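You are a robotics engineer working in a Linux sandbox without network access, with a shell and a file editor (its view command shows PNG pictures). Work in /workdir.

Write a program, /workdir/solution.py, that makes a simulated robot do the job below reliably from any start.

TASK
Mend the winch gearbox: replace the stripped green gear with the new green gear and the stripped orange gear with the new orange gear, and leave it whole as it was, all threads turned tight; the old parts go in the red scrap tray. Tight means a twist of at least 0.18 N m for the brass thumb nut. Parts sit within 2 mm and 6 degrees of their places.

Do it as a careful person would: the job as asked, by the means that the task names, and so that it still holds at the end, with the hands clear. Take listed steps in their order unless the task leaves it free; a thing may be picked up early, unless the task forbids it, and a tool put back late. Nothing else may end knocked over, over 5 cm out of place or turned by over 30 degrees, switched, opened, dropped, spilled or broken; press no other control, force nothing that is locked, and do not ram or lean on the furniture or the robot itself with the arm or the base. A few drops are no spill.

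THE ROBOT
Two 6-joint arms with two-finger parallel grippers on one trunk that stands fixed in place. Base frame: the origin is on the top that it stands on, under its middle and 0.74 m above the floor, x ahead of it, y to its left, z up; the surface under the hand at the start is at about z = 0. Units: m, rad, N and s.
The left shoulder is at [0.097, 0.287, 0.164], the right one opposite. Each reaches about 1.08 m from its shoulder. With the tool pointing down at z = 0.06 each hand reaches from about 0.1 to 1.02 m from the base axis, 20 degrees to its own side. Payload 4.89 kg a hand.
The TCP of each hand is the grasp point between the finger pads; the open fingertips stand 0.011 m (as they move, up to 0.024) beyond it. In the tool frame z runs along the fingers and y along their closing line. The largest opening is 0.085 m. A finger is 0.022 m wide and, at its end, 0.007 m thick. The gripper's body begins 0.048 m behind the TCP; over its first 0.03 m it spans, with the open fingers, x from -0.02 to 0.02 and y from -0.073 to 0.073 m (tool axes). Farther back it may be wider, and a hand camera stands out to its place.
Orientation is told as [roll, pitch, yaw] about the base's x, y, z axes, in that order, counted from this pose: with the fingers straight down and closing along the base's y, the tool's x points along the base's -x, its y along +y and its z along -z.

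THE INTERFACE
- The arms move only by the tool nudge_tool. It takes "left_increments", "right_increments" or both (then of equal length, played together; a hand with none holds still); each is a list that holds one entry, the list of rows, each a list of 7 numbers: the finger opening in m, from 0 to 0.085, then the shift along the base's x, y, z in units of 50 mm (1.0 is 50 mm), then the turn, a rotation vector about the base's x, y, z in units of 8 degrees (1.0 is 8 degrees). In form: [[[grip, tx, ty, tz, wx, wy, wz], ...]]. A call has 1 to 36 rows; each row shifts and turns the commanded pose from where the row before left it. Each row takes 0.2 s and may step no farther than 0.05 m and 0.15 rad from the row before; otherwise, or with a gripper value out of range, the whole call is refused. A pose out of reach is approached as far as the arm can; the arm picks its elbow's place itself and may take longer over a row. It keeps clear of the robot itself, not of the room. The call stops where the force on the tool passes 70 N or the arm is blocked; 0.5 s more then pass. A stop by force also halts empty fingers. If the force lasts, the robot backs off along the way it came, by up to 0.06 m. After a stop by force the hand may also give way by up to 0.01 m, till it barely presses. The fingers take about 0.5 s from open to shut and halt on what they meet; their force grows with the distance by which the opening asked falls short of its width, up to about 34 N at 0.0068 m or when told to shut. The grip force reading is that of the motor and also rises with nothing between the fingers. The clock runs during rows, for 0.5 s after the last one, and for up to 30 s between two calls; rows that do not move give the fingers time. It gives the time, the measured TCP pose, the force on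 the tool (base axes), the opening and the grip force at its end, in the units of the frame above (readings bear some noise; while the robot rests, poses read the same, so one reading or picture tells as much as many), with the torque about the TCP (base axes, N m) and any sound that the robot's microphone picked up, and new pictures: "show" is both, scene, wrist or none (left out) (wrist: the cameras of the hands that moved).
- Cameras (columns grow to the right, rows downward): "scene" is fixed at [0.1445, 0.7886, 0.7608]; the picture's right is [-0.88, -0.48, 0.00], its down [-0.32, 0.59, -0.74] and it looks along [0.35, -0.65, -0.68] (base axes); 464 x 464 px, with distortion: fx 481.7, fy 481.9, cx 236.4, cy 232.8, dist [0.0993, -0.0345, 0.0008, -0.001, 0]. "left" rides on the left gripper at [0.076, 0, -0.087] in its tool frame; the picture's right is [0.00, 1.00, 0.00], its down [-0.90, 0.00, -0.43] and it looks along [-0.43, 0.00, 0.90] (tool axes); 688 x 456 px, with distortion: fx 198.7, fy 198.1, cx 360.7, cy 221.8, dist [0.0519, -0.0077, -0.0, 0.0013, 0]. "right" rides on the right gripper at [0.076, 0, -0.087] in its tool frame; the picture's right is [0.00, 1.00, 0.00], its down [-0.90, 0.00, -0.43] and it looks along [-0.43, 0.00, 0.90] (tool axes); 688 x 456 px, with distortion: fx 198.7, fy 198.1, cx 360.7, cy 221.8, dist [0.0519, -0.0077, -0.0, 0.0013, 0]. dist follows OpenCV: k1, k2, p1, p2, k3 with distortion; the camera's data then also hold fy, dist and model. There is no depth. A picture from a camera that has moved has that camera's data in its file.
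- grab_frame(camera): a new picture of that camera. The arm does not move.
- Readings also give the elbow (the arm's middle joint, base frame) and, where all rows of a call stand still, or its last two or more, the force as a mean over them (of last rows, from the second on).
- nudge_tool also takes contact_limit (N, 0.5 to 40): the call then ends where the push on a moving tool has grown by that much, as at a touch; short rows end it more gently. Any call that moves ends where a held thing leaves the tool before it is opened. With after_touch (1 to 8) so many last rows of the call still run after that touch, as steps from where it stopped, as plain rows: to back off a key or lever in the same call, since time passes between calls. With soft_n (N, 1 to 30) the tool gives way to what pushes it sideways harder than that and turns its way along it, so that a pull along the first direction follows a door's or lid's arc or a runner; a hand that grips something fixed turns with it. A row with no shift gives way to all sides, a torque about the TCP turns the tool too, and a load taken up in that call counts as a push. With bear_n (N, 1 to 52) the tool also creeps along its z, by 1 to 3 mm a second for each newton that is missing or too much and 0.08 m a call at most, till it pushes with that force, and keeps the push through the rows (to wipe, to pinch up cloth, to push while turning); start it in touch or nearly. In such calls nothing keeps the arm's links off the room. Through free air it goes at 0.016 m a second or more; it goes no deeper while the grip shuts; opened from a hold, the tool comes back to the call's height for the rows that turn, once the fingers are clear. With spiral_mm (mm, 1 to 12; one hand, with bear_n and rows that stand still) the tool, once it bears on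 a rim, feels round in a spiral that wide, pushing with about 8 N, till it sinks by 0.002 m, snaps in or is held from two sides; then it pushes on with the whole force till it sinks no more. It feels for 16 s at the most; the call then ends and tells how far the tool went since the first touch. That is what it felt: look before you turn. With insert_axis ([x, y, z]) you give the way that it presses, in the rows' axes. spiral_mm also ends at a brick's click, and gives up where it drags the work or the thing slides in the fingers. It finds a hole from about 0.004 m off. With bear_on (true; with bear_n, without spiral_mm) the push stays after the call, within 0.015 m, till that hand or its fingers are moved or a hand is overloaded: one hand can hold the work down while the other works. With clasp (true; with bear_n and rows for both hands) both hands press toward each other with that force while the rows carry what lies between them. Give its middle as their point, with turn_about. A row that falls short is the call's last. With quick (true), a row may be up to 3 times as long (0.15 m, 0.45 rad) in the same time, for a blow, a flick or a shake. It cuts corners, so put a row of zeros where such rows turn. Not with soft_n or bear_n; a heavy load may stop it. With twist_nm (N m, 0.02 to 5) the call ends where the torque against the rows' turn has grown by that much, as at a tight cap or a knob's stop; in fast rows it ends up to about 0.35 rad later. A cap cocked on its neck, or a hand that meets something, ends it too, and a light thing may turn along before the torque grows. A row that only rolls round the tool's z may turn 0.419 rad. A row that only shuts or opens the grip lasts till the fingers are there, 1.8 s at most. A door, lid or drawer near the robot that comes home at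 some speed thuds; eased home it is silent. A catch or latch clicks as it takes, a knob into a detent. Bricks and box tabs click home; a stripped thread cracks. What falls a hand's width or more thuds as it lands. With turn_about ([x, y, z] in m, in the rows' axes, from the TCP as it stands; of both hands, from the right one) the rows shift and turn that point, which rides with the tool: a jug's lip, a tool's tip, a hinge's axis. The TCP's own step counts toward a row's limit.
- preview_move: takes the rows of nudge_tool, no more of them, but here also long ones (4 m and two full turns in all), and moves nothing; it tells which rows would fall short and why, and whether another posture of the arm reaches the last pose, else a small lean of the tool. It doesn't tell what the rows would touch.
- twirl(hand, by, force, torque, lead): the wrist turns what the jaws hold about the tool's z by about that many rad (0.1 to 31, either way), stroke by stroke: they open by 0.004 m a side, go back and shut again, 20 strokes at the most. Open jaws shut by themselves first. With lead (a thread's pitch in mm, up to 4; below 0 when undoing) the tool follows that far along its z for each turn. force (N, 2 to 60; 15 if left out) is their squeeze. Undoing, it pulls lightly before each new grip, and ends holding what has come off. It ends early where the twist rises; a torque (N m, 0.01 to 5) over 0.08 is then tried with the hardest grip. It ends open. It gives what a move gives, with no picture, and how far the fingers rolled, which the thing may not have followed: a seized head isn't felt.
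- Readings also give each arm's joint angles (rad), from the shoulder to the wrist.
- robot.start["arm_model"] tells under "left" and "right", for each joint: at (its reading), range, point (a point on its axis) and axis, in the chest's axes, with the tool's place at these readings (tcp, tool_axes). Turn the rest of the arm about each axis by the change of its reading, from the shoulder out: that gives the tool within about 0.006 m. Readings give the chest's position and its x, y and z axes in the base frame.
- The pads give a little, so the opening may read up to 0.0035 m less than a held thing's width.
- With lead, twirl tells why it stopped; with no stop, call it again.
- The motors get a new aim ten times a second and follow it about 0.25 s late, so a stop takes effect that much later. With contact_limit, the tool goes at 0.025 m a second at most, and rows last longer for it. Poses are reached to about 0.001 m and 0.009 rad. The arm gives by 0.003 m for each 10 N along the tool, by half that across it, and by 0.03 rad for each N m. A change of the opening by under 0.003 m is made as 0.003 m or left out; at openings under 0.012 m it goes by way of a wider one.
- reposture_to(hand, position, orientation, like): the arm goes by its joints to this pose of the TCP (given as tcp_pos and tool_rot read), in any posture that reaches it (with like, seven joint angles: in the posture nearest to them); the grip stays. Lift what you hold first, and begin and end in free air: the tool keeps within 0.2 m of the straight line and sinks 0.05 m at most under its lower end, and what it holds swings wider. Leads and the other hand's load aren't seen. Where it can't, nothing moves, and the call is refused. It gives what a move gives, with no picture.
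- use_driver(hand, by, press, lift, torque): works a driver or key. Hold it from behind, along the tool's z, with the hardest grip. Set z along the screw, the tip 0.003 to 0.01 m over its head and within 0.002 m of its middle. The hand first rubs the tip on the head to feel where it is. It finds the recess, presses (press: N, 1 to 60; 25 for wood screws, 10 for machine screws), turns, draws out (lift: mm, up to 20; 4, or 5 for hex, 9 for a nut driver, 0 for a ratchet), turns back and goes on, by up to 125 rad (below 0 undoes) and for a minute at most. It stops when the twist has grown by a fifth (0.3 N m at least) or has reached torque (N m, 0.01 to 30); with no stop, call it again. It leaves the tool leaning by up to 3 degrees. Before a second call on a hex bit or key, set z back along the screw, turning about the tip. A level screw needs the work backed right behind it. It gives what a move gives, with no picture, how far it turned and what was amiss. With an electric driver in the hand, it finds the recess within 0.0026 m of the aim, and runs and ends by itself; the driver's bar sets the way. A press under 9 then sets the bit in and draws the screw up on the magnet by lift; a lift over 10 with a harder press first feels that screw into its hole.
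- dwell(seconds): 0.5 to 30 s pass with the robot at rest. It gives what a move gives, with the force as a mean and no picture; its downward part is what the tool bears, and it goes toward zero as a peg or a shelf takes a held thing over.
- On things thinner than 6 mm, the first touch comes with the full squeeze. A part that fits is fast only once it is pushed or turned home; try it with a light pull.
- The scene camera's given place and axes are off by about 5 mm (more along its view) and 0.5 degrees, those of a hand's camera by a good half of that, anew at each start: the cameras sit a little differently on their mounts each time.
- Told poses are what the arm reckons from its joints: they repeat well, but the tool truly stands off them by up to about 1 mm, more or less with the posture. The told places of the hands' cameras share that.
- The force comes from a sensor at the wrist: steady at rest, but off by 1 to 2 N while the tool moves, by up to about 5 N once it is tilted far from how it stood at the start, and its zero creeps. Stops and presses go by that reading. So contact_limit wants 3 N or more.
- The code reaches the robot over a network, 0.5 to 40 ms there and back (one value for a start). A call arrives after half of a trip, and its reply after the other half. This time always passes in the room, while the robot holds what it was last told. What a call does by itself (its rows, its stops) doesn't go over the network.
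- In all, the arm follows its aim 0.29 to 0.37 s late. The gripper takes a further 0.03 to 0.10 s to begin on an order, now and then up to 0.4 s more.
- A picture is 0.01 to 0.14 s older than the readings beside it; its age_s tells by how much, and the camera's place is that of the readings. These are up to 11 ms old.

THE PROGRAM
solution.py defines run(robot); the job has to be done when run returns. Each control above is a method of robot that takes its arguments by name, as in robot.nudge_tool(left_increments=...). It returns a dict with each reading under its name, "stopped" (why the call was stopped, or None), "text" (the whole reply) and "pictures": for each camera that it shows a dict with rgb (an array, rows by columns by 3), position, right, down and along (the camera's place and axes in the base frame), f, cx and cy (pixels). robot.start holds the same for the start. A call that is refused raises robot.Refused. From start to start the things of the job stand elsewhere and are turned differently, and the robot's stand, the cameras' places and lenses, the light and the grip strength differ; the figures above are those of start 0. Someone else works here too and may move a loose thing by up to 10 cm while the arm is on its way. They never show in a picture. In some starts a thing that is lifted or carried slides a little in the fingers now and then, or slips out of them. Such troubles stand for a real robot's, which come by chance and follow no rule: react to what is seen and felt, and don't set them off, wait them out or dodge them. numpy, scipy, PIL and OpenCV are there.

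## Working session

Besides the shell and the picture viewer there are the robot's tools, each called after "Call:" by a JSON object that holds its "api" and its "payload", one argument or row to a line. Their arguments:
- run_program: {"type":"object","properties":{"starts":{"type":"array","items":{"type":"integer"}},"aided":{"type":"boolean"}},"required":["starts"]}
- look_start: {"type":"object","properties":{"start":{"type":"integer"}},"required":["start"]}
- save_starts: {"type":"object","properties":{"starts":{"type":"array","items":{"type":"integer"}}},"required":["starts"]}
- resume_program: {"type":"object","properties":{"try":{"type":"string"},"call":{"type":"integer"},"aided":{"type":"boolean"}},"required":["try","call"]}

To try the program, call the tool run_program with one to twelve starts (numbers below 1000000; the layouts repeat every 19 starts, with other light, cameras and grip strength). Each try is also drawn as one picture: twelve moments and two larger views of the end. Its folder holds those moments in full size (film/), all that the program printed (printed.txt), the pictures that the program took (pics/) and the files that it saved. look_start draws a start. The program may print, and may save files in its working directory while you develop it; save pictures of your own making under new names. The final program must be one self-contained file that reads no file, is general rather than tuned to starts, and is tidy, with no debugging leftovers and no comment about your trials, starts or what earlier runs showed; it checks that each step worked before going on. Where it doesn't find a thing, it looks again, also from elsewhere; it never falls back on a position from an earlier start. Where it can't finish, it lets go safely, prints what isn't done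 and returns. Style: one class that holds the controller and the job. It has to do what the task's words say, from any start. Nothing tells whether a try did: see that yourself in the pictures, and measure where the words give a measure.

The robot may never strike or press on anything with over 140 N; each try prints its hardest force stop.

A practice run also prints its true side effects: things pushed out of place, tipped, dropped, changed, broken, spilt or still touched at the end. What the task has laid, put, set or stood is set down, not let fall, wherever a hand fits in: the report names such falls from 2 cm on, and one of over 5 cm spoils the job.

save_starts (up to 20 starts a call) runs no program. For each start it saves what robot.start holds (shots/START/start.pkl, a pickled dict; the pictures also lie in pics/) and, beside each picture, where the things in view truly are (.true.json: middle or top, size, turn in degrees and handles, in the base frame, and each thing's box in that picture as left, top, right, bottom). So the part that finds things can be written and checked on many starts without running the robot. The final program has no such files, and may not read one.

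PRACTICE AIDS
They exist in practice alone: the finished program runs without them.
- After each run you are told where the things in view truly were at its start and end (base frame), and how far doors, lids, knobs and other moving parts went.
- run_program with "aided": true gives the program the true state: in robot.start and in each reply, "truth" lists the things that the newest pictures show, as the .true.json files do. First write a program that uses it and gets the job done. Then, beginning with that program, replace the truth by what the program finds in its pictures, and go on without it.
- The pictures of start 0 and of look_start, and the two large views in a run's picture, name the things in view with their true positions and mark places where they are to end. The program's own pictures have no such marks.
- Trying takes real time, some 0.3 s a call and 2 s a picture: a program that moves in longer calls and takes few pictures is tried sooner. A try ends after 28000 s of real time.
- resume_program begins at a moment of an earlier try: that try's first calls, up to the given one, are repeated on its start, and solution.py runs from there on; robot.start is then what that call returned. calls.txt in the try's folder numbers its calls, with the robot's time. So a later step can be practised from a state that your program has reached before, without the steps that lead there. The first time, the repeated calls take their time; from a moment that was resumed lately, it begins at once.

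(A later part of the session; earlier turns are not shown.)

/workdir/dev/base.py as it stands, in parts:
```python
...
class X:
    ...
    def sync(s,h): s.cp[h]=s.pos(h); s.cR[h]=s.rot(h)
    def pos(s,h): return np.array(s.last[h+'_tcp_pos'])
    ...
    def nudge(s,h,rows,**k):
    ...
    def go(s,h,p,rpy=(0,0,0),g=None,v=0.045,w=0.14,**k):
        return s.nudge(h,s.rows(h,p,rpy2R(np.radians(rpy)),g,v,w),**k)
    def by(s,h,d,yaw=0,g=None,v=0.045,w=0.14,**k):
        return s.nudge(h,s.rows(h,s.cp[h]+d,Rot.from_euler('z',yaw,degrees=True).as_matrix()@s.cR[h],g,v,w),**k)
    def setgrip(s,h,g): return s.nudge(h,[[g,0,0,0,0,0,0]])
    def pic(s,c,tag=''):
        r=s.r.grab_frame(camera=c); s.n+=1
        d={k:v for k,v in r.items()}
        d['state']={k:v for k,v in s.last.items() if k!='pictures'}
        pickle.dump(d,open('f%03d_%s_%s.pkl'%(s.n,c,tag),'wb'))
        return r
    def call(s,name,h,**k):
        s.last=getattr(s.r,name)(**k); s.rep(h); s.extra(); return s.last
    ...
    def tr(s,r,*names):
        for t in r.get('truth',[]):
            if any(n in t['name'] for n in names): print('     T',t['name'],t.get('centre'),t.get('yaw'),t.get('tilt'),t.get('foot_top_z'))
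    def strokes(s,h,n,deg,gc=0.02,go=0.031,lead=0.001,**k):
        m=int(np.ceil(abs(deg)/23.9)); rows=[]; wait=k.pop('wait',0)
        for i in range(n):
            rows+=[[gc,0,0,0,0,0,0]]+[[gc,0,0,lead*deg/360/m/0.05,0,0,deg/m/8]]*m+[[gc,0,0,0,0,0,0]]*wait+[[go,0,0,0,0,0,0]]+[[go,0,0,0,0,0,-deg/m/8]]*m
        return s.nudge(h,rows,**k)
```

```bash
cd /workdir; d=$(ls -d runs/* | tail -1); cat $d/printed.txt | cut -c1-150 | head -112; ls $d | tr '\n' ' '
```

```text
 t=254.7 r [0.3295, 0.0356, 0.1204] [-0.002, -0.004, 1.571] F [0.1, 0.1, -0.4] M [0.0, 0.01, -0.03] op 0.0452 0.1 
 t=256.2 r [0.3296, 0.0356, 0.0821] [-0.002, -0.004, 1.571] F [-0.3, 0.1, -0.5] M [-0.01, -0.04, 0.0] op 0.0452 0.1 
 t=257.2 r [0.3296, 0.0356, 0.0823] [-0.002, -0.004, 1.571] F [-0.4, -0.7, 1.9] M [0.06, -0.01, 0.0] op 0.0287 33.5 
     T blue gear [0.33, 0.035, 0.057] -90.0 0 [0.049, 0.065]
 t=259.9 r [0.3295, 0.0354, 0.1314] [-0.002, -0.004, 1.571] F [0.4, -0.4, -0.6] M [0.06, 0.06, -0.03] op 0.0287 34.1 
     T blue gear [0.33, 0.035, 0.106] -90.0 0 [0.098, 0.114]
 t=261.6 r [0.2001, -0.1002, 0.1349] [-0.002, -0.004, 1.571] F [0.4, -0.7, -0.2] M [0.1, 0.06, 0.0] op 0.0287 33.4 
 t=262.9 r [0.1999, -0.1001, 0.0709] [-0.002, -0.004, 1.571] F [0.1, -0.2, 0.5] M [0.03, 0.01, -0.01] op 0.0287 34.5 
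 t=265.8 r [0.2001, -0.0997, 0.0333] [-0.002, -0.004, 1.571] F [0.1, -0.6, 0.6] M [0.11, 0.0, -0.01] op 0.0287 34.2 STOP:stopped in row 12 (right hand
 t=266.9 r [0.2001, -0.0997, 0.0332] [-0.002, -0.004, 1.571] F [0.1, -0.8, 0.2] M [0.11, 0.0, -0.01] op 0.05 0.0 
 t=268.1 r [0.2, -0.0999, 0.1346] [-0.002, -0.004, 1.571] F [-0.3, -0.3, -0.4] M [0.05, -0.05, -0.03] op 0.05 0.1 
     T blue gear [0.2, -0.1, 0.008] -90.0 0 [0.0, 0.016]
 t=269.8 r [0.3301, 0.0714, 0.1201] [0.0, 0.0, 1.571] F [-0.1, -0.7, -1.0] M [0.11, -0.04, -0.02] op 0.0299 0.1 
 t=271.3 r [0.33, 0.0715, 0.0818] [-0.002, -0.004, 1.571] F [0.5, -0.9, -0.1] M [0.13, 0.08, -0.01] op 0.0299 0.1 
 t=272.4 r [0.3299, 0.0715, 0.0817] [-0.002, -0.004, 1.571] F [0.3, -1.0, 0.1] M [0.14, 0.1, 0.0] op 0.0128 33.7 
     T orange gear [0.426, 0.102, 0.013] 177.0 0 [0.0, 0.025]
     T stripped orange gear [0.333, 0.072, 0.053] -90.0 0 [0.04, 0.065]
 t=275.0 r [0.3296, 0.0711, 0.1316] [-0.002, -0.004, 1.571] F [-0.2, -0.8, -1.0] M [0.12, -0.03, -0.02] op 0.0128 33.7 
     T orange gear [0.426, 0.102, 0.013] 177.0 0 [0.0, 0.025]
     T stripped orange gear [0.333, 0.072, 0.103] -90.0 0 [0.09, 0.115]
 t=276.9 r [0.3303, -0.1702, 0.1348] [-0.002, -0.005, 1.571] F [-0.1, 0.2, -0.3] M [-0.03, -0.01, -0.01] op 0.0128 33.5 
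 t=278.2 r [0.3294, -0.1705, 0.0699] [-0.002, -0.004, 1.571] F [0.3, -0.4, -0.1] M [0.06, 0.04, 0.0] op 0.0128 34.0 
 t=280.4 r [0.3303, -0.1702, 0.0456] [-0.003, -0.005, 1.571] F [0.1, -1.1, 0.7] M [0.19, -0.04, -0.01] op 0.0128 33.7 STOP:stopped in row 9 (right han
 t=281.5 r [0.3302, -0.1702, 0.0455] [-0.002, -0.005, 1.571] F [0.0, -1.1, -0.3] M [0.15, 0.0, -0.01] op 0.05 0.0 
 t=282.6 r [0.3305, -0.1704, 0.1353] [-0.005, -0.005, 1.571] F [0.1, -0.1, -0.6] M [0.02, 0.02, -0.03] op 0.05 0.0 
     T orange gear [0.426, 0.102, 0.013] 177.0 0 [0.0, 0.025]
     T stripped orange gear [0.333, -0.17, 0.017] -90.0 0 [0.004, 0.029]
 t=284.6 r [0.3303, 0.108, 0.1198] [-0.003, 0.003, 1.571] F [-0.4, -0.1, -0.5] M [0.02, -0.08, -0.01] op 0.0299 0.1 
 t=286.3 r [0.3303, 0.1076, 0.0736] [-0.003, -0.002, 1.571] F [-0.2, -0.2, -0.2] M [0.03, -0.04, 0.0] op 0.0299 0.1 
 t=287.6 r [0.3298, 0.1075, 0.0739] [-0.003, -0.002, 1.571] F [-2.2, -0.7, 0.4] M [0.09, 0.06, 0.0] op 0.0128 34.0 
     T green gear [0.217, 0.138, 0.017] -49.0 0 [0.0, 0.034]
     T stripped green gear [0.333, 0.108, 0.048] -90.0 0 [0.031, 0.065]
 t=290.3 r [0.3299, 0.1075, 0.1239] [-0.003, -0.002, 1.571] F [0.7, -0.4, -0.5] M [0.05, 0.1, -0.03] op 0.0128 33.5 
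     T green gear [0.217, 0.138, 0.017] -49.0 0 [0.0, 0.034]
     T stripped green gear [0.333, 0.108, 0.098] -90.0 0 [0.081, 0.115]
 t=292.6 r [0.3299, -0.2353, 0.1348] [-0.003, -0.002, 1.571] F [0.1, -0.5, -0.4] M [0.06, 0.02, -0.02] op 0.0128 33.6 
 t=293.8 r [0.3302, -0.2354, 0.0696] [-0.003, -0.002, 1.571] F [0.4, -0.5, -0.4] M [0.08, 0.05, 0.01] op 0.0128 34.0 
 t=295.8 r [0.3302, -0.2353, 0.0503] [-0.003, -0.002, 1.571] F [-0.5, -0.1, -0.3] M [0.01, -0.07, -0.01] op 0.0133 33.2 STOP:stopped in row 7 (right h
 t=296.9 r [0.3302, -0.2353, 0.0503] [-0.003, -0.002, 1.571] F [-0.2, -0.3, -0.2] M [0.05, -0.05, -0.01] op 0.05 0.0 
 t=297.9 r [0.3302, -0.2357, 0.136] [-0.007, -0.002, 1.571] F [0.0, -0.5, -0.8] M [0.06, 0.0, -0.02] op 0.05 0.1 
     T green gear [0.217, 0.138, 0.017] -49.0 0 [0.0, 0.034]
     T stripped green gear [0.351, -0.225, 0.019] 166.0 126 [-0.018, 0.056]
 t=300.6 r [0.3299, 0.149, 0.11] [-0.004, 0.002, 1.571] F [0.3, -0.6, -0.3] M [0.09, 0.02, -0.01] op 0.05 0.2 
 t=303.6 r [0.3302, 0.0837, 0.1098] [0.0, 0.0, 0.002] F [-0.3, -0.2, 0.3] M [0.03, -0.03, 0.0] op 0.05 0.1 
 t=305.3 r [0.2702, 0.0838, 0.1103] [-0.005, -0.7, 0.005] F [-0.7, -0.8, -0.7] M [0.12, -0.17, 0.08] op 0.05 0.2 
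 t=307.0 r [0.3302, 0.0837, 0.1304] [-0.002, 0.0, 0.003] F [-0.3, 0.0, -0.7] M [0.0, -0.03, -0.01] op 0.05 0.1 
 t=310.1 r [0.2174, 0.1378, 0.1351] [-0.005, 0.003, 1.578] F [0.1, -0.9, 0.2] M [0.15, 0.0, -0.02] op 0.0452 0.1 
 t=311.2 r [0.2177, 0.1376, 0.0727] [-0.004, 0.003, 1.576] F [0.1, -0.6, -0.4] M [0.09, 0.02, 0.0] op 0.0452 0.0 
     T green gear [0.217, 0.138, 0.017] -49.0 0 [0.0, 0.034]
     T stripped green gear [0.351, -0.225, 0.019] 166.0 126 [-0.018, 0.056]
 t=312.7 r [0.2175, 0.1374, 0.0429] [-0.004, 0.003, 1.576] F [-0.3, -0.3, -0.6] M [0.05, -0.04, 0.0] op 0.0452 0.1 
 t=313.9 r [0.2175, 0.1373, 0.0429] [-0.004, 0.003, 1.576] F [0.4, -0.1, -0.5] M [0.01, 0.05, 0.0] op 0.0133 34.0 
     T green gear [0.218, 0.137, 0.017] -47.0 0 [0.0, 0.035]
     T stripped green gear [0.351, -0.225, 0.019] 166.0 126 [-0.018, 0.056]
 t=315.4 r [0.2172, 0.1372, 0.135] [-0.005, 0.003, 1.576] F [0.2, -0.4, -1.2] M [0.06, 0.04, -0.02] op 0.0133 33.4 
 t=316.7 r [0.3312, 0.1071, 0.1347] [-0.004, 0.003, 1.576] F [-0.1, 0.1, -0.4] M [-0.02, -0.02, -0.01] op 0.0133 33.6 
 t=317.8 r [0.33, 0.1069, 0.1187] [-0.004, 0.003, 1.576] F [-0.2, -0.6, -0.2] M [0.09, -0.02, -0.01] op 0.0133 34.0 
     T green gear [0.331, 0.107, 0.093] -47.0 0 [0.076, 0.11]
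     T stripped green gear [0.351, -0.225, 0.019] 166.0 126 [-0.018, 0.056]
 t=319.2 r [0.33, 0.1069, 0.1156] [-0.004, 0.002, 1.576] F [-0.5, -0.1, 0.0] M [0.17, 0.02, -0.02] op 0.0133 34.0 STOP:stopped in row 5 (right hand): 
     T green gear [0.331, 0.107, 0.09] -47.0 0 [0.073, 0.107]
     T stripped green gear [0.351, -0.225, 0.019] 166.0 126 [-0.018, 0.056]
 t=320.3 r [0.3302, 0.1075, 0.1132] [0.002, -0.002, 1.609] F [-1.1, 1.3, 0.4] M [0.23, 0.18, -0.01] op 0.0133 34.1 
 t=321.4 r [0.3299, 0.1076, 0.1111] [0.002, -0.002, 1.644] F [-1.4, 2.6, 1.1] M [0.18, 0.07, 0.0] op 0.0133 33.9 
 t=322.4 r [0.33, 0.1077, 0.1095] [0.002, -0.002, 1.681] F [-2.0, 2.4, 0.0] M [0.23, 0.01, -0.01] op 0.0133 33.8 
 t=323.5 r [0.3299, 0.1078, 0.1069] [0.001, -0.003, 1.714] F [-1.9, 1.5, 1.1] M [0.21, 0.1, 0.0] op 0.0133 33.7 
 t=324.6 r [0.3301, 0.1078, 0.1055] [0.002, -0.002, 1.75] F [-2.2, 1.6, 0.6] M [0.18, 0.1, -0.01] op 0.0133 33.9 
 t=325.6 r [0.3299, 0.1076, 0.1031] [0.003, -0.007, 1.781] F [-1.9, 1.6, -0.1] M [0.13, 0.06, 0.0] op 0.0133 33.6 
 t=326.7 r [0.3299, 0.1075, 0.1005] [0.0, -0.007, 1.819] F [-1.8, 1.3, 1.0] M [0.22, 0.04, 0.0] op 0.0133 34.0 
 t=327.8 r [0.3296, 0.1076, 0.0989] [0.0, -0.007, 1.855] F [-1.3, 2.6, 0.5] M [0.09, 0.11, -0.01] op 0.0133 34.0 
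 t=328.8 r [0.3299, 0.1076, 0.0961] [0.0, -0.007, 1.89] F [-1.6, 2.2, 1.9] M [0.13, 0.05, -0.01] op 0.0133 33.6 
 t=329.9 r [0.3297, 0.1079, 0.095] [0.0, -0.005, 1.923] F [-1.7, 1.9, 0.6] M [0.17, 0.0, -0.01] op 0.0133 33.7 
     T green gear [0.33, 0.108, 0.069] -27.0 1 [0.052, 0.087]
     T stripped green gear [0.351, -0.225, 0.019] 166.0 126 [-0.018, 0.056]
 t=331.0 r [0.3301, 0.1074, 0.0947] [-0.002, 0.004, 1.925] F [-0.1, -0.2, 0.6] M [0.03, -0.01, -0.01] op 0.0452 0.1 
 t=332.2 r [0.3303, 0.1071, 0.1344] [-0.005, 0.002, 1.576] F [1.2, -0.6, 0.1] M [0.09, 0.18, -0.02] op 0.0452 0.1 
     T green gear [0.33, 0.108, 0.048] -32.0 0 [0.031, 0.065]
     T stripped green gear [0.351, -0.225, 0.019] 166.0 126 [-0.018, 0.056]
 t=333.5 r [0.4267, 0.1014, 0.1349] [-0.002, 0.002, 1.567] F [-0.8, -0.9, -0.3] M [0.13, -0.11, -0.02] op 0.0452 0.1 
 t=334.6 r [0.4271, 0.1014, 0.0704] [-0.003, 0.002, 1.567] F [0.0, -0.8, 0.1] M [0.13, 0.01, 0.0] op 0.0452 0.1 
     T orange gear [0.426, 0.102, 0.013] 177.0 0 [0.0, 0.025]
     T stripped orange gear [0.333, -0.17, 0.017] -90.0 0 [0.004, 0.029]
 t=336.1 r [0.427, 0.1015, 0.041] [-0.003, 0.002, 1.567] F [0.4, -0.3, 0.0] M [0.05, 0.07, 0.0] op 0.0452 0.1 
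 t=337.1 r [0.427, 0.1015, 0.0412] [-0.003, 0.002, 1.567] F [-0.4, -0.3, 0.0] M [0.04, -0.05, 0.0] op 0.0133 34.4 
     T orange gear [0.428, 0.102, 0.013] 178.0 0 [0.0, 0.025]
     T stripped orange gear [0.333, -0.17, 0.017] -90.0 0 [0.004, 0.029]
 t=338.6 r [0.4267, 0.101, 0.1343] [-0.003, 0.002, 1.567] F [-0.5, -1.4, 0.0] M [0.21, -0.08, -0.03] op 0.0133 33.7 
 t=339.9 r [0.3303, 0.071, 0.1343] [-0.005, 0.002, 1.567] F [0.4, -0.1, -0.6] M [0.03, 0.08, -0.01] op 0.0133 33.9 
 t=340.9 r [0.3305, 0.0712, 0.1165] [-0.003, 0.002, 1.567] F [0.3, -0.6, -0.3] M [0.1, 0.05, 0.0] op 0.0133 33.9 
     T orange gear [0.331, 0.072, 0.088] 178.0 0 [0.075, 0.1]
     T stripped orange gear [0.333, -0.17, 0.017] -90.0 0 [0.004, 0.029]
 t=342.4 r [0.3298, 0.0712, 0.1132] [-0.003, 0.002, 1.567] F [-0.2, -0.7, -0.1] M [0.12, 0.11, -0.01] op 0.0133 33.7 STOP:stopped in row 4 (right hand
     T orange gear [0.33, 0.072, 0.084] 178.0 0 [0.072, 0.097]
     T stripped orange gear [0.333, -0.17, 0.017] -90.0 0 [0.004, 0.029]
 t=343.5 r [0.33, 0.0713, 0.111] [-0.003, 0.002, 1.602] F [0.0, -0.2, -0.4] M [0.04, -0.01, -0.01] op 0.0133 33.0 
 t=344.5 r [0.3299, 0.0714, 0.1081] [-0.002, 0.002, 1.636] F [-0.3, -0.4, -0.7] M [0.04, -0.01, -0.01] op 0.0133 34.1 
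 t=345.6 r [0.3299, 0.0714, 0.1039] [-0.002, 0.002, 1.674] F [-0.6, -1.3, 0.0] M [0.16, -0.06, -0.01] op 0.0133 33.8 
 t=346.7 r [0.33, 0.0714, 0.1015] [-0.002, 0.002, 1.709] F [0.1, -1.1, 0.8] M [0.16, 0.0, -0.02] op 0.0133 34.0 
 t=347.7 r [0.3298, 0.0713, 0.0997] [-0.002, 0.002, 1.744] F [0.1, -0.6, 0.0] M [0.09, 0.0, -0.01] op 0.0133 34.1 
 t=348.8 r [0.33, 0.0712, 0.0971] [0.0, 0.002, 1.779] F [-2.6, 0.1, -0.3] M [-0.02, 0.04, -0.01] op 0.0133 34.2 
 t=349.9 r [0.3298, 0.0713, 0.0939] [-0.007, 0.0, 1.815] F [-1.5, -0.7, -0.3] M [0.12, -0.1, -0.01] op 0.0133 34.3 
 t=350.9 r [0.3301, 0.0711, 0.0907] [-0.005, 0.0, 1.85] F [-0.4, -0.1, 0.0] M [0.03, -0.05, -0.01] op 0.0133 33.7 
 t=352.0 r [0.33, 0.0711, 0.0884] [-0.005, 0.0, 1.883] F [-0.2, -0.8, -0.6] M [0.12, -0.03, -0.02] op 0.0133 33.6 
 t=353.0 r [0.3303, 0.0715, 0.0855] [-0.002, 0.0, 1.918] F [-2.2, -1.2, -0.2] M [0.04, 0.09, -0.02] op 0.0133 33.9 
     T orange gear [0.33, 0.072, 0.057] -162.0 0 [0.044, 0.069]
     T stripped orange gear [0.333, -0.17, 0.017] -90.0 0 [0.004, 0.029]
 t=354.1 r [0.3303, 0.0715, 0.0846] [-0.002, 0.0, 1.918] F [0.2, -0.4, -0.5] M [0.06, 0.03, 0.0] op 0.0452 0.0 
 t=355.4 r [0.3297, 0.0709, 0.1347] [0.004, 0.002, 1.574] F [-0.2, -0.4, -0.3] M [0.05, -0.04, -0.04] op 0.0452 0.2 
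     T orange gear [0.33, 0.072, 0.053] -161.0 0 [0.04, 0.065]
     T stripped orange gear [0.333, -0.17, 0.017] -90.0 0 [0.004, 0.029]
 t=357.3 r [0.2008, -0.1006, 0.1339] [-0.002, 0.003, 1.576] F [0.2, -0.5, 0.4] M [0.07, 0.03, -0.02] op 0.0452 0.0 
 t=358.4 r [0.2004, -0.1004, 0.062] [-0.002, 0.005, 1.576] F [-0.2, -0.5, -0.7] M [0.08, -0.04, -0.01] op 0.0452 0.1 
calls.txt f001_right_blue_on.pkl f002_right_blue_up.pkl f003_right_blue_parked.pkl f004_right_orange_on.pkl f005_right_orange_up.pkl f006_right_orange_parked.pkl f007_right_green_on.pkl f008_right_green_up.pkl f009_right_green_parked.pkl f010_right_bare.pkl f011_right_bare.pkl f012_right_bare.pkl f013_right_bare.pkl f014_right_green_over.pkl f015_right_green_grip.pkl f016_right_green_hover.pkl f017_right_green_touch.pkl f018_right_green_in.pkl f019_right_green_done.pkl f020_right_orange_over.pkl f021_right_orange_grip.pkl f022_right_orange_hover.pkl f023_right_orange_touch.pkl f024_right_orange_in.pkl f025_right_orange_done.pkl f026_right_blue_over.pkl f027_right_blue_grip.pkl f028_right_blue_hover.pkl f029_right_blue_touch.pkl f030_right_blue_in.pkl f031_right_blue_done.pkl film film.png pics printed.txt solution.py 
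```

```bash
cd /workdir; d=runs/007_start0; python3 dev/mont.py $d/f00[125789]*.pkl $d/f006* $d/f01[056]*.pkl $d/f02[29]*.pkl -c 4 -z 1.9 -r 240,90,480,330; python3 dev/mont.py $d/f01[012]*.pkl $d/f031*.pkl -c 2 -z 2.6 -r 190,40,530,300 -o /tmp/m2.png
```

```text
(no output)
```

View /tmp/m.png

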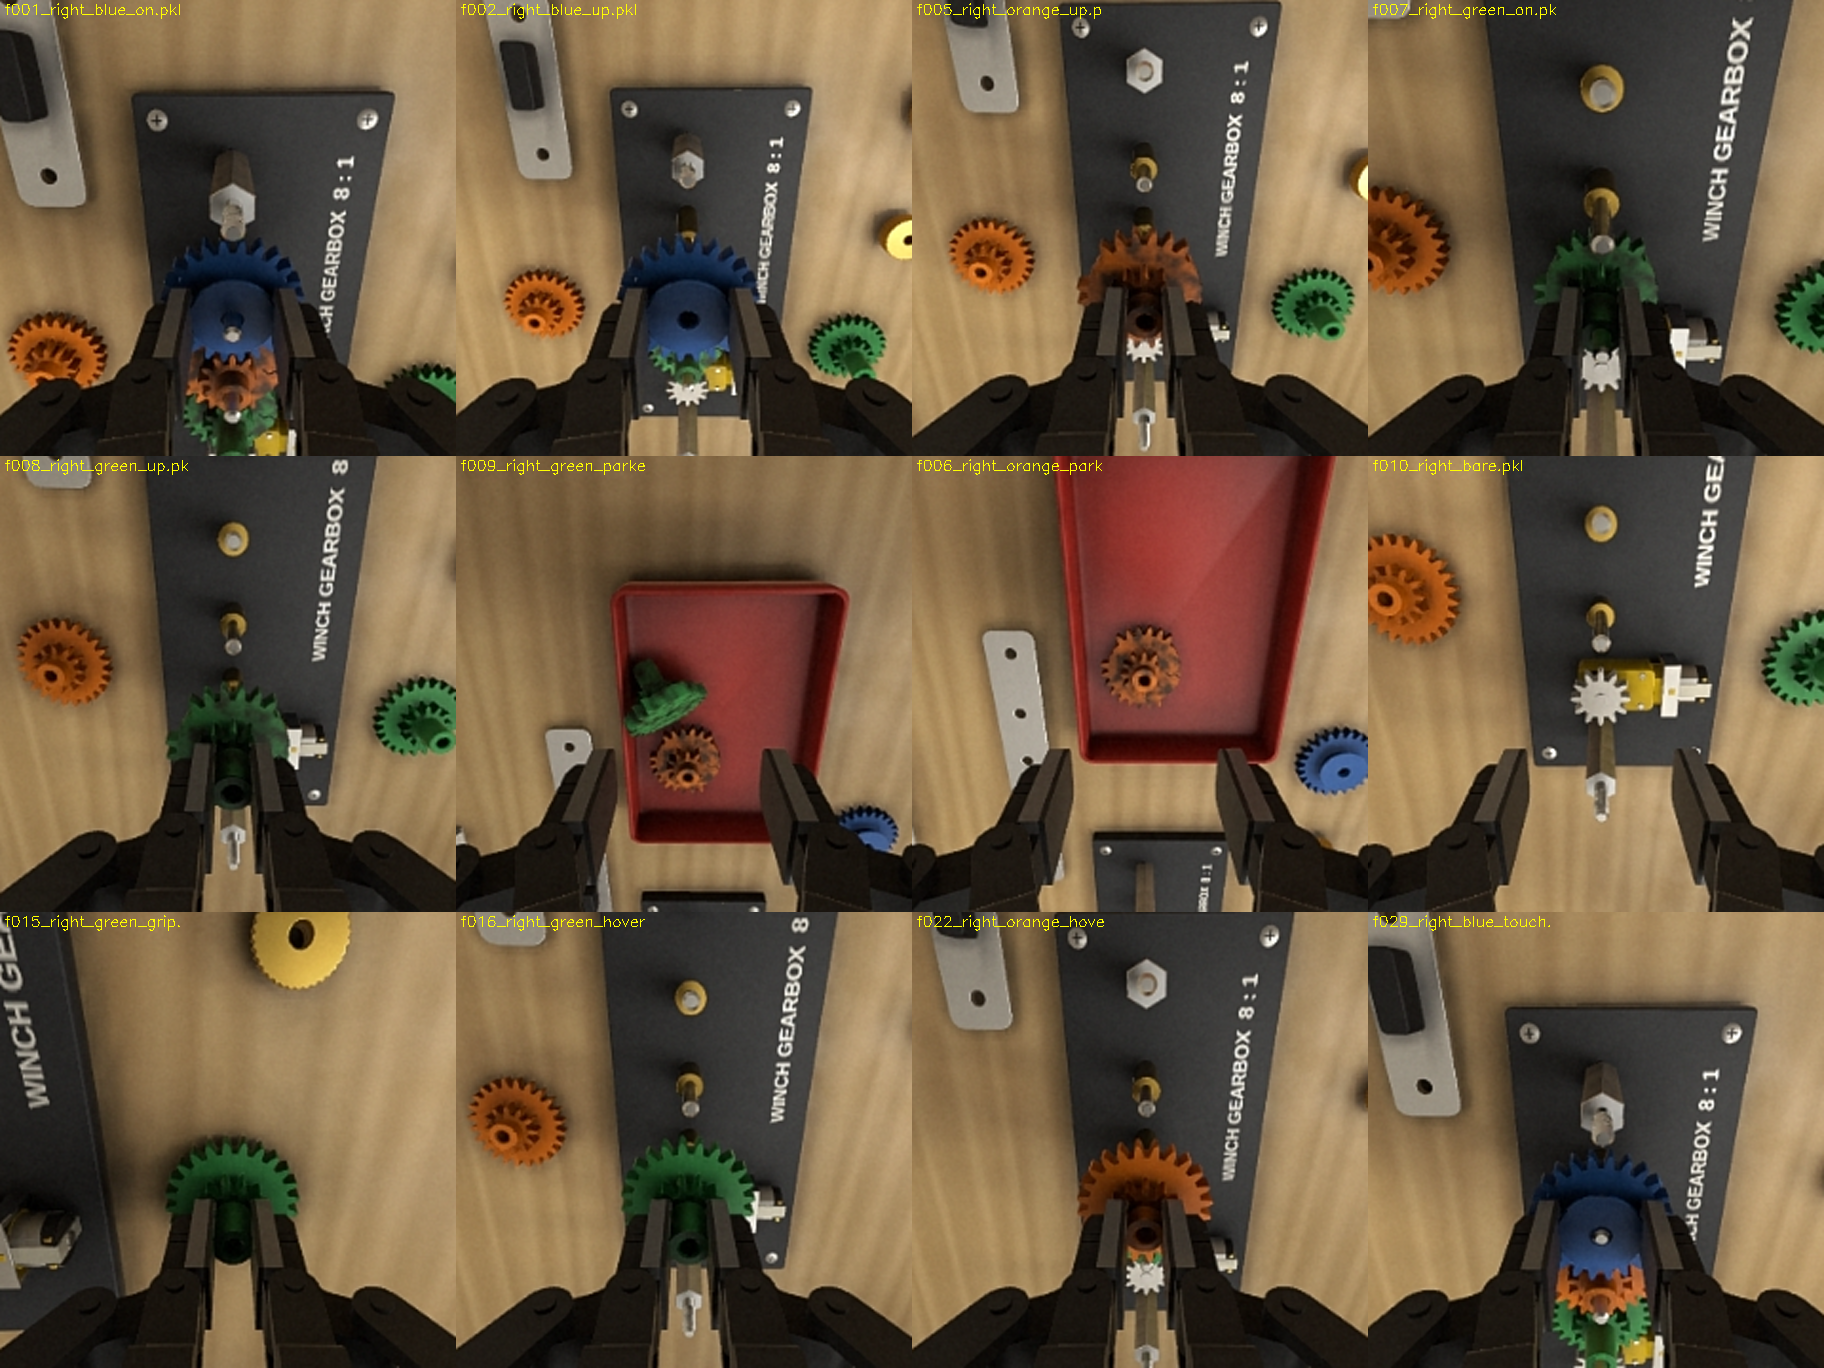

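View /tmp/m2.png

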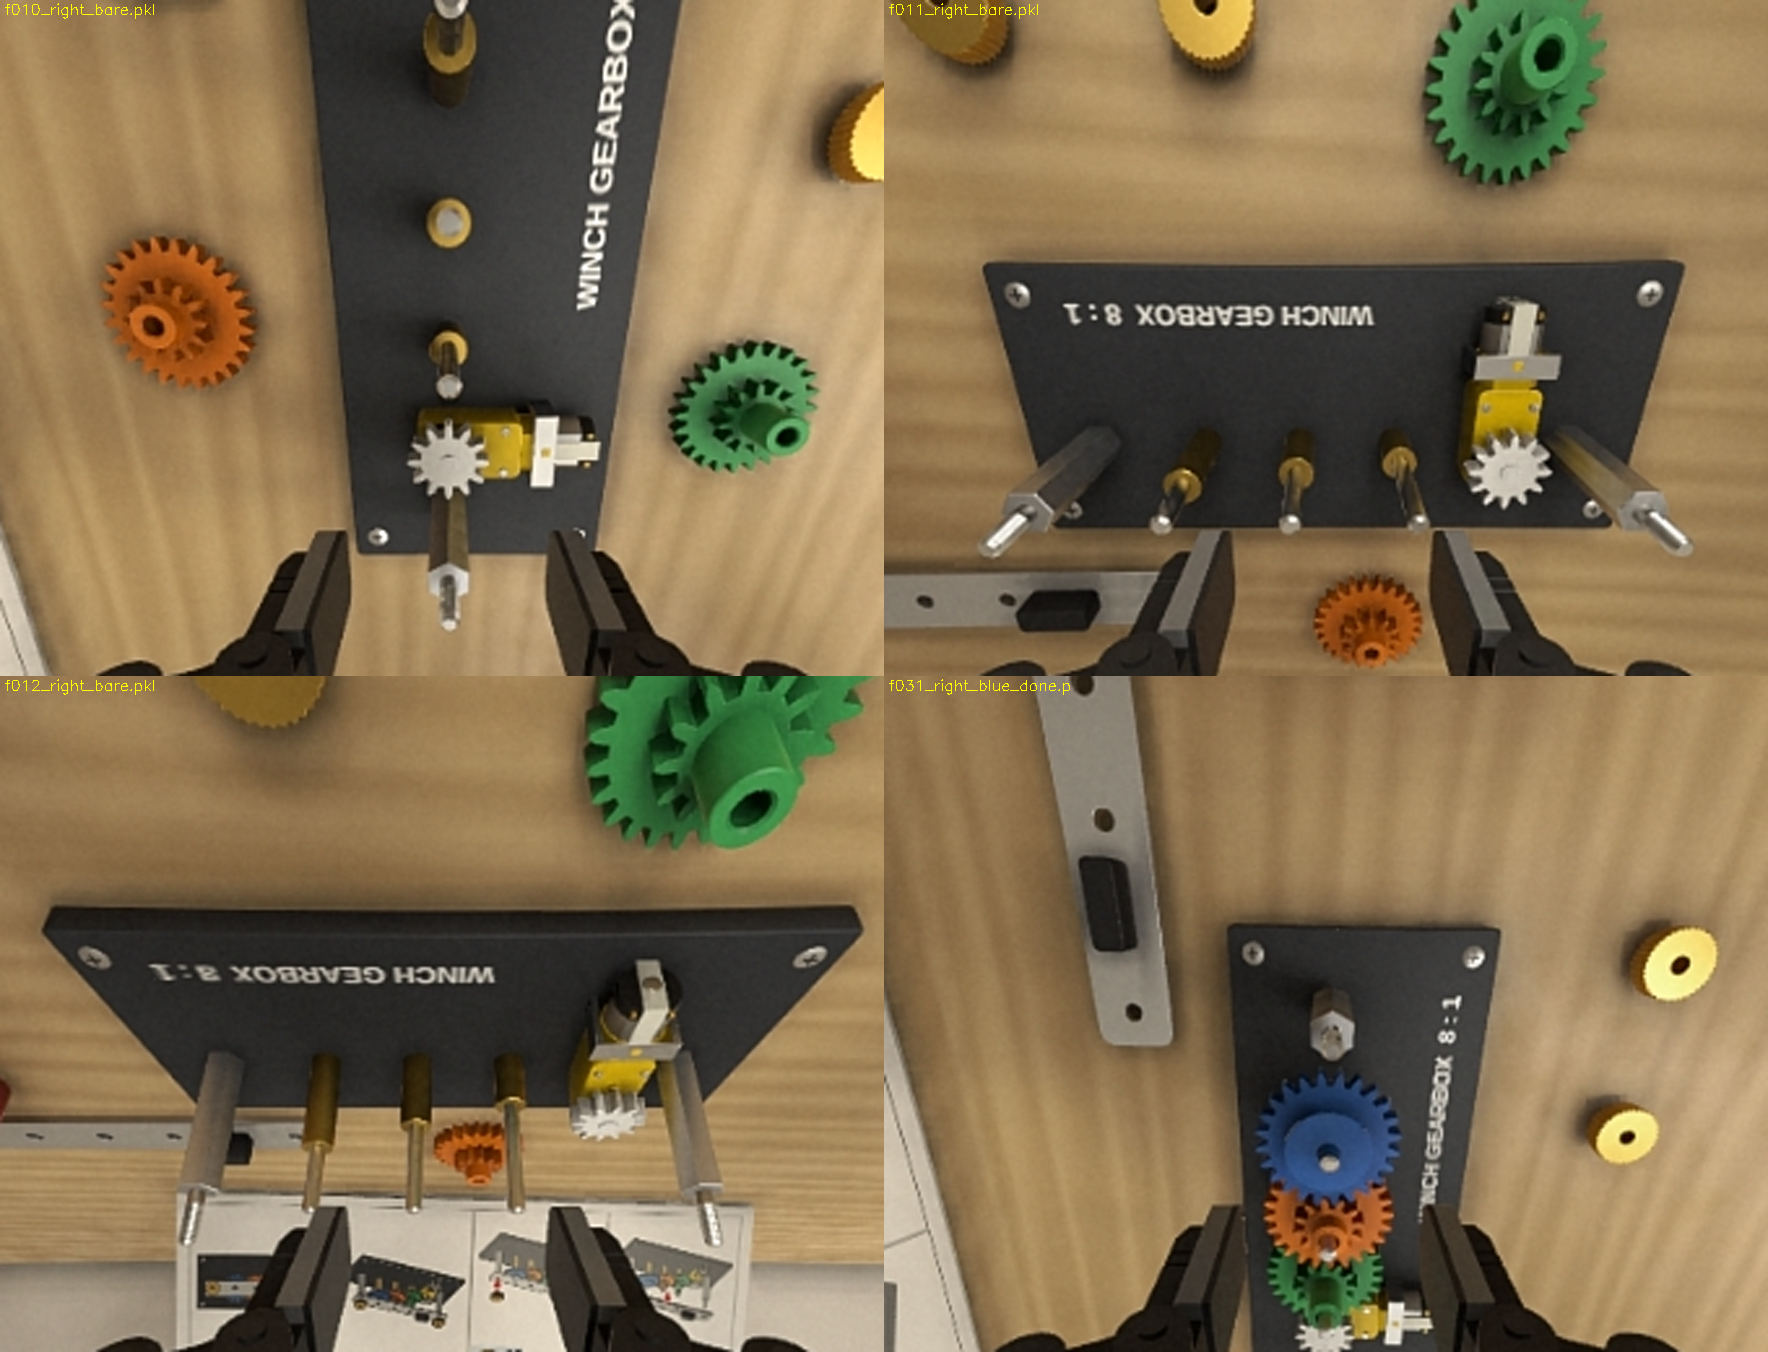

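```bash
cd /workdir; grep -nE " (29[0-8])\.[0-9] s" runs/007_start0/calls.txt; head -3 runs/007_start0/calls.txt; cat dev/base.py > solution.py; cat >> solution.py <<'EOF'
def run(robot):
    x=X(robot); h='right'; Y=(0,0,90); name='stripped green'; park=[0.33,-0.235]
    x.tr(x.pic(h,'a'),name)
    x.go(h,park+[0.135],Y); x.tr(x.pic(h,'b'),name)
    x.go(h,park+[0.07],Y,v=0.03); x.tr(x.pic(h,'c'),name)
    x.go(h,park+[0.02],Y,v=0.004,contact_limit=4); x.tr(x.pic(h,'d'),name)
    x.setgrip(h,0.05); x.tr(x.pic(h,'e'),name)
    x.go(h,park+[0.135],Y); x.tr(x.pic(h,'f'),name)
EOF
```

```text
140:140 290.3 s nudge_tool
141:141 290.3 s grab_frame
142:142 292.6 s nudge_tool
143:143 293.8 s nudge_tool
144:144 295.8 s nudge_tool
145:145 296.9 s nudge_tool
146:146 297.9 s nudge_tool
147:147 297.9 s grab_frame
1 1.8 s nudge_tool
2 3.7 s nudge_tool
3 5.8 s nudge_tool
```

Call:
{"api": "resume_program", "payload": {
  "try": "007_start0",
  "call": 140,
  "aided": true
}}

```text
start 0: the program ran to its end; ended at 298 s after 11 calls; force stops 0; side effects: none; picture: runs/008_start0/film.png
truly, at the start (base frame, m): bearing bar middle [0.33, 0.084, 0.076], turned -90.0 degrees; green gear middle [0.217, 0.138, 0.017], turned -49.0 degrees; orange gear middle [0.426, 0.102, 0.013], turned 177.0 degrees; blue gear middle [0.33, 0.035, 0.057], turned -90.0 degrees; brass thumb nut middle [0.33, 0.174, 0.078], turned -90.0 degrees; brass thumb nut middle [0.33, -0.005, 0.078], turned -90.0 degrees; stripped green gear middle [0.332, 0.108, 0.048], turned -90.0 degrees; stripped orange gear middle [0.332, 0.072, 0.053], turned -90.0 degrees; red scrap tray inside top [0.31, -0.2, 0.004], turned -90.0 degrees; gearbox leaflet middle [0.611, 0.098, 0.133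], turned -94.0 degrees
truly, at the end (base frame, m): bearing bar middle [0.411, -0.088, 0.01], turned -90.0 degrees; green gear middle [0.217, 0.138, 0.017], turned -49.0 degrees; orange gear middle [0.426, 0.102, 0.013], turned 177.0 degrees; blue gear middle [0.2, -0.1, 0.008], turned -90.0 degrees; brass thumb nut middle [0.2, -0.021, 0.008], turned -1.0 degrees; stripped green gear middle [0.349, -0.227, 0.019], turned 155.0 degrees; stripped orange gear middle [0.333, -0.17, 0.017], turned -90.0 degrees; red scrap tray inside top [0.31, -0.2, 0.004], turned -90.0 degrees; red scrap tray middle [0.31, -0.2, 0.015], turned -90.0 degrees; gearbox leaflet middle [0.611, 0.098, 0.133], turned -94.0 degrees
     T stripped green gear [0.333, 0.108, 0.098] -90.0 0 [0.081, 0.115]
 t=292.6 r [0.3298, -0.2353, 0.1349] [-0.003, -0.002, 1.571] F [0.1, -0.5, -0.4] M [0.05, 0.01, -0.02] op 0.0128 34.6 
     T stripped green gear [0.333, -0.222, 0.115] -93.0 84 [0.088, 0.143]
 t=293.8 r [0.3305, -0.2353, 0.07] [-0.003, -0.002, 1.571] F [0.7, -0.6, -0.7] M [0.08, 0.11, 0.01] op 0.0128 33.7 
     T stripped green gear [0.333, -0.222, 0.05] -92.0 84 [0.023, 0.078]
 t=295.9 r [0.3309, -0.2351, 0.0502] [-0.003, -0.002, 1.571] F [0.0, -0.9, -0.3] M [0.12, 0.0, -0.02] op 0.0128 33.6 STOP:stopped in row 7 (right hand): the force on the tool changed by as much as was asked; the commanded pose now l
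     T stripped green gear [0.334, -0.222, 0.031] -125.0 88 [0.004, 0.058]
 t=297.0 r [0.3309, -0.2351, 0.0503] [-0.003, -0.002, 1.571] F [0.1, -0.7, -0.1] M [0.11, 0.01, -0.01] op 0.05 0.1 
     T stripped green gear [0.344, -0.231, 0.02] 127.0 126 [-0.012, 0.052]
 t=298.1 r [0.3302, -0.235, 0.1358] [-0.007, -0.002, 1.569] F [-0.5, 0.2, -0.8] M [-0.03, -0.06, -0.02] op 0.05 0.1 
     T stripped green gear [0.349, -0.227, 0.019] 155.0 126 [-0.018, 0.055]
```

```bash
cd /workdir; d=$(ls -d runs/* | tail -1); python3 dev/mont.py $d/f00*.pkl -c 3 -z 2.2 -r 240,90,480,330
```

```text
(no output)
```

View /tmp/m.png

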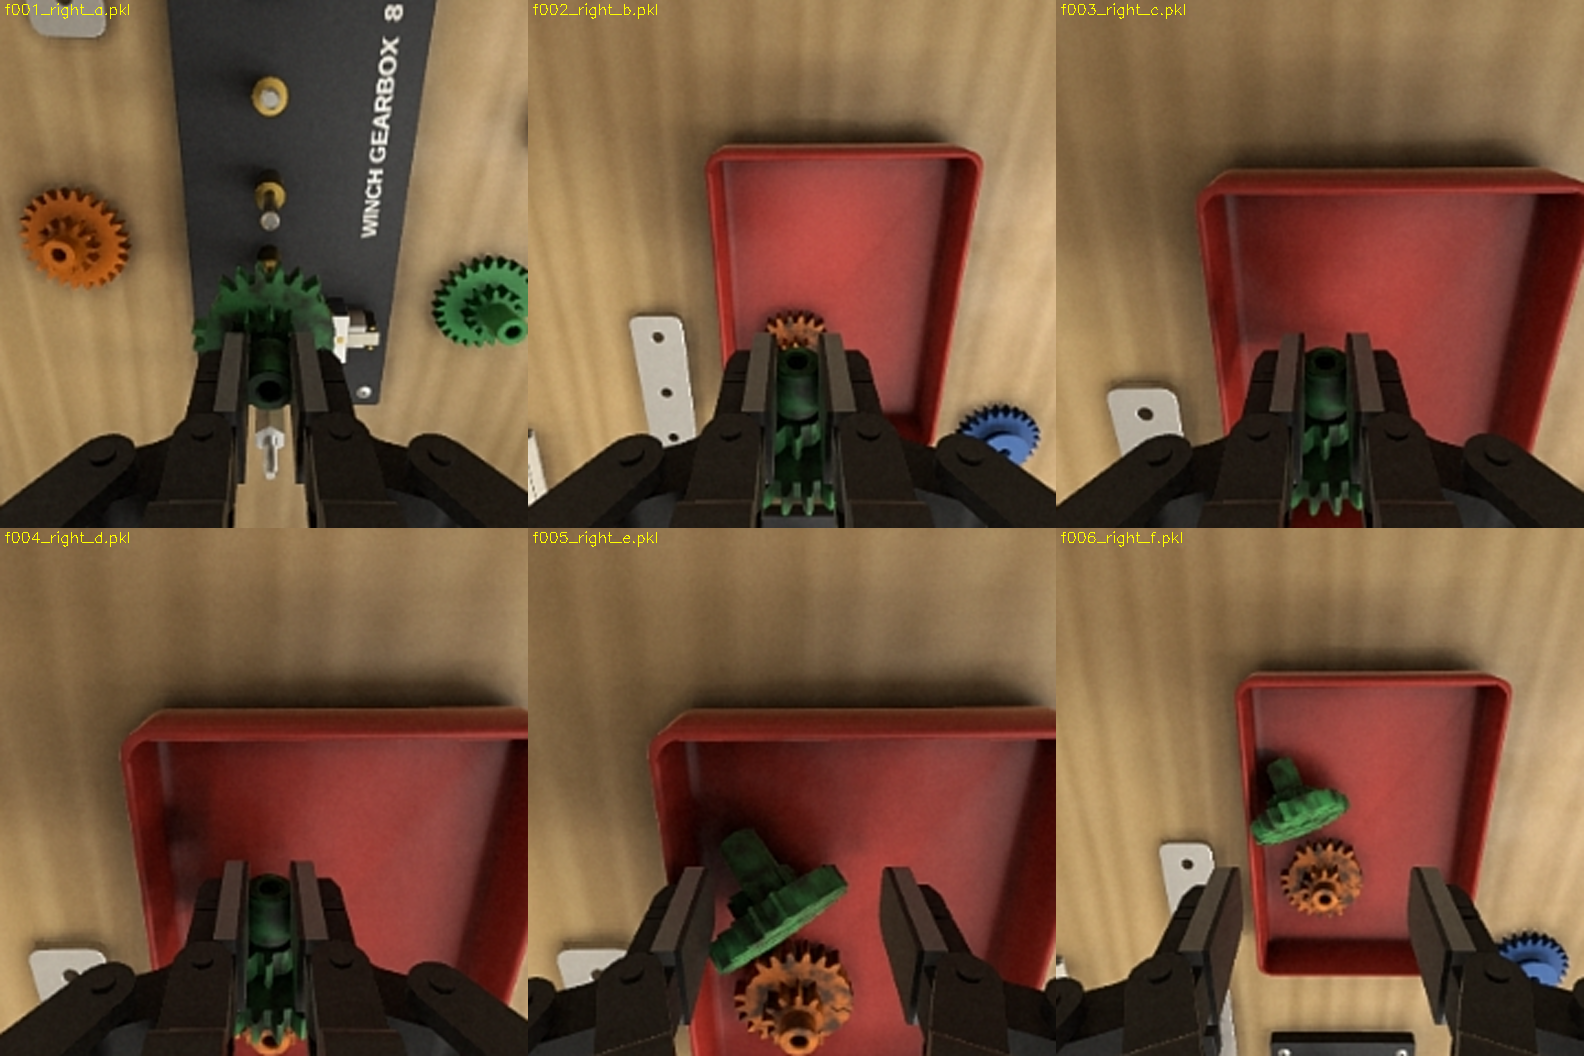

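```bash
cd /workdir; tail -1 runs/007_start0/calls.txt; cat dev/base.py > solution.py; cat >> solution.py <<'EOF'
def run(robot):
    x=X(robot); h='right'; Y=(0,0,90)
    at=[0.4105,-0.0400]
    x.go(h,at+[0.14],Y,g=0.03); x.go(h,at+[0.06],Y); x.go(h,at+[0.0315],Y,v=0.01); x.setgrip(h,0.0); x.tr(x.pic(h,'bar'),'bar')
    x.go(h,at+[0.14],Y,v=0.03); x.tr(x.pic(h,'bar'),'bar')
    x.go(h,[0.3297,0.1327,0.14],Y,v=0.03)
    x.go(h,[0.3297,0.1327,0.121],Y,v=0.01); x.tr(x.pic(h,'barhover'),'bar')
    for i in range(4):
        x.go(h,[0.3297,0.1327,0.092],Y,v=0.002,contact_limit=4+3*i); x.tr(x.pic(h,'bartouch'),'bar')
        if x.pos(h)[2]<0.0985: break
    else: return
    x.setgrip(h,0.03); x.go(h,[0.3297,0.1327,0.14],Y); x.tr(x.pic(h,'bardone'),'bar')
    for at,y,mode in (([0.2005,0.05],0.1743,0),([0.2,-0.0208],-0.005,1)):
        x.go(h,at+[0.14],Y,g=0.04); x.go(h,at+[0.05],Y);  x.go(h,at+[0.0265],Y,v=0.01); x.setgrip(h,0.0); x.tr(x.pic(h,'nut'),'nut')
        x.go(h,at+[0.14],Y,v=0.03); x.go(h,[0.3297,y,0.14],(0,0,132),v=0.03); x.go(h,[0.3297,y,0.116],(0,0,132),v=0.01); x.tr(x.pic(h,'nuthover'),'nut')
        x.go(h,[0.3297,y,0.095],(0,0,132),v=0.002,contact_limit=4); x.tr(x.pic(h,'nuttouch'),'nut')
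        x.go(h,[0.3297,y,0.095],(0,0,132),v=0.002,contact_limit=4)
        z=x.pos(h)[2]
        x.nudge(h,[[0,0,0,0,0,0,-84/8/8]]*8+[[0,0,0,0,0,0,0]],bear_n=5); x.tr(x.pic(h,'nutturn'),'nut')
        x.setgrip(h,0.031); x.go(h,[0.3297,y,z],(0,0,132),w=0.14)
        for i in range(16):
            r=x.strokes(h,2,-84,wait=1,twist_nm=0.08)
            if i<3 or r['stopped']: x.tr(x.pic(h,'s'),'nut')
            if r['stopped']: break
            x.sync(h); x.go(h,[0.3297,y,z-(i+1)*0.00047],(0,0,132))
        x.setgrip(h,0.031); x.sync(h); x.go(h,[0.3297,y,0.0975],(0,0,132))
        if mode==0:
            x.setgrip(h,0.0)
            for i in range(30):
                r=x.by(h,[0,0,0],-1)
                if abs(r['right_moment'][2])>0.3: break
            x.tr(x.pic(h,'t'),'nut')
            x.setgrip(h,0.031)
        else:
            x.call('twirl',h,hand=h,by=1.5,force=20,torque=0.3,lead=1.0); x.tr(x.pic(h,'t'),'nut'); x.sync(h); x.grip[h]=0.04
        x.go(h,[0.3297,y,0.14],Y)
EOF
```

```text
233 381.8 s grab_frame
```

Call:
{"api": "resume_program", "payload": {
  "try": "007_start0",
  "call": 233,
  "aided": true
}}

```text
start 0: the program ran to its end; ended at 682 s after 148 calls; force stops 0; side effects: none; picture: runs/009_start0/film.png
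truly, at the start (base frame, m): bearing bar middle [0.33, 0.084, 0.076], turned -90.0 degrees; green gear middle [0.217, 0.138, 0.017], turned -49.0 degrees; orange gear middle [0.426, 0.102, 0.013], turned 177.0 degrees; blue gear middle [0.33, 0.035, 0.057], turned -90.0 degrees; brass thumb nut middle [0.33, 0.174, 0.078], turned -90.0 degrees; brass thumb nut middle [0.33, -0.005, 0.078], turned -90.0 degrees; stripped green gear middle [0.332, 0.108, 0.048], turned -90.0 degrees; stripped orange gear middle [0.332, 0.072, 0.053], turned -90.0 degrees; red scrap tray inside top [0.31, -0.2, 0.004], turned -90.0 degrees; gearbox leaflet middle [0.611, 0.098, 0.133], turned -94.0 degrees
truly, at the end (base frame, m): bearing bar middle [0.33, 0.085, 0.076], turned -90.0 degrees; green gear middle [0.33, 0.108, 0.048], turned -27.0 degrees; orange gear middle [0.33, 0.072, 0.053], turned -170.0 degrees; blue gear middle [0.33, 0.035, 0.057], turned -76.0 degrees; brass thumb nut middle [0.33, 0.174, 0.078], turned -45.0 degrees; brass thumb nut middle [0.33, -0.005, 0.078], turned 16.0 degrees; stripped green gear middle [0.351, -0.225, 0.019], turned 166.0 degrees; stripped orange gear middle [0.333, -0.17, 0.017], turned -90.0 degrees; red scrap tray inside top [0.31, -0.2, 0.004], turned -90.0 degrees; red scrap tray middle [0.31, -0.2, 0.015], turned -90.0 degrees; gearbox leaflet middle [0.611, 0.098, 0.133], turned -94.0 degrees
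14.2 r [0.3295, -0.0053, 0.1017] [-0.004, -0.004, 2.297] F [-0.5, 0.5, 0.5] M [-0.04, -0.05, -0.02] op 0.0308 0.1 
 t=621.5 r [0.3298, -0.0048, 0.1003] [-0.003, 0.0, 2.302] F [-1.1, -1.1, 0.0] M [0.18, -0.14, -0.01] op 0.0308 0.1 
 t=622.4 r [0.3288, -0.0053, 0.1011] [-0.004, 0.0, 2.299] F [-0.7, -1.0, 0.0] M [0.18, -0.09, -0.01] op 0.0308 0.0 
 t=629.0 r [0.3294, -0.0052, 0.1] [0.004, -0.005, 2.304] F [0.0, -0.8, -0.1] M [0.16, 0.02, -0.02] op 0.0308 0.1 
 t=629.9 r [0.3293, -0.0052, 0.1] [-0.003, 0.005, 2.304] F [-0.3, -1.2, -0.6] M [0.19, -0.03, -0.02] op 0.0308 0.1 
 t=636.2 r [0.3295, -0.005, 0.0994] [0.0, 0.002, 2.308] F [-0.2, -0.5, 0.1] M [0.09, -0.01, -0.02] op 0.0308 0.0 
 t=637.0 r [0.3299, -0.006, 0.0994] [0.0, 0.002, 2.299] F [-0.9, 0.0, 0.4] M [0.02, -0.11, -0.02] op 0.0308 0.0 
 t=643.9 r [0.3295, -0.0054, 0.099] [-0.005, 0.0, 2.302] F [-1.2, -0.9, 0.4] M [0.17, -0.16, -0.02] op 0.0313 0.1 
 t=644.8 r [0.3295, -0.0054, 0.0988] [0.003, -0.002, 2.301] F [-0.8, -0.9, 0.4] M [0.15, -0.09, -0.03] op 0.0313 0.0 
 t=651.2 r [0.3302, -0.0048, 0.0985] [0.005, 0.0, 2.303] F [-0.5, -0.3, -0.2] M [0.07, -0.06, -0.03] op 0.0308 0.0 
 t=652.1 r [0.3295, -0.0052, 0.0984] [-0.004, 0.002, 2.3] F [-0.9, -0.4, 0.4] M [0.09, -0.11, -0.04] op 0.0308 0.0 
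 t=660.0 r [0.3297, -0.0046, 0.0978] [0.0, 0.0, 2.301] F [-0.7, -1.2, -0.3] M [0.2, -0.08, -0.01] op 0.0313 0.1 
 t=660.8 r [0.3302, -0.0056, 0.0988] [0.0, 0.0, 2.307] F [-1.1, -1.1, -0.4] M [0.19, -0.14, -0.03] op 0.0313 0.0 
 t=665.7 r [0.3296, -0.0051, 0.0983] [-0.003, 0.0, 2.185] F [-0.7, 0.2, -0.2] M [0.01, -0.1, -0.09] op 0.0252 20.3 STOP:stopped in row 14 (right hand): the torque grew by the amount asked; the commanded pose is now the measured on
     T brass thumb nut [0.33, 0.174, 0.078] -45.0 0 [0.071, 0.086]
     T brass thumb nut [0.33, -0.005, 0.078] 36.0 0 [0.071, 0.086]
 t=666.8 r [0.3296, -0.0051, 0.0983] [-0.004, 0.0, 2.197] F [-1.4, 0.2, 0.3] M [0.0, -0.19, -0.02] op 0.0316 0.0 
 t=667.7 r [0.3297, -0.0052, 0.0971] [-0.003, 0.0, 2.308] F [-0.4, -0.8, 0.3] M [0.15, -0.04, -0.03] op 0.0316 0.1 
 t=680.3 r [0.3296, -0.0047, 0.097] [-0.003, 0.004, 1.855] F [-0.8, -1.2, -0.2] M [0.2, -0.09, -0.02] op 0.0384 0.0 STOP:the twist at the wrist rose to the torque asked for
     >> fingers rolled : 0.14
     >> strokes : 2
     T brass thumb nut [0.33, -0.005, 0.078] 16.0 0 [0.071, 0.086]
 t=681.6 r [0.3294, -0.0046, 0.1404] [0.002, -0.002, 1.572] F [-0.6, -0.6, -0.6] M [0.11, -0.08, -0.05] op 0.0411 0.1
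```

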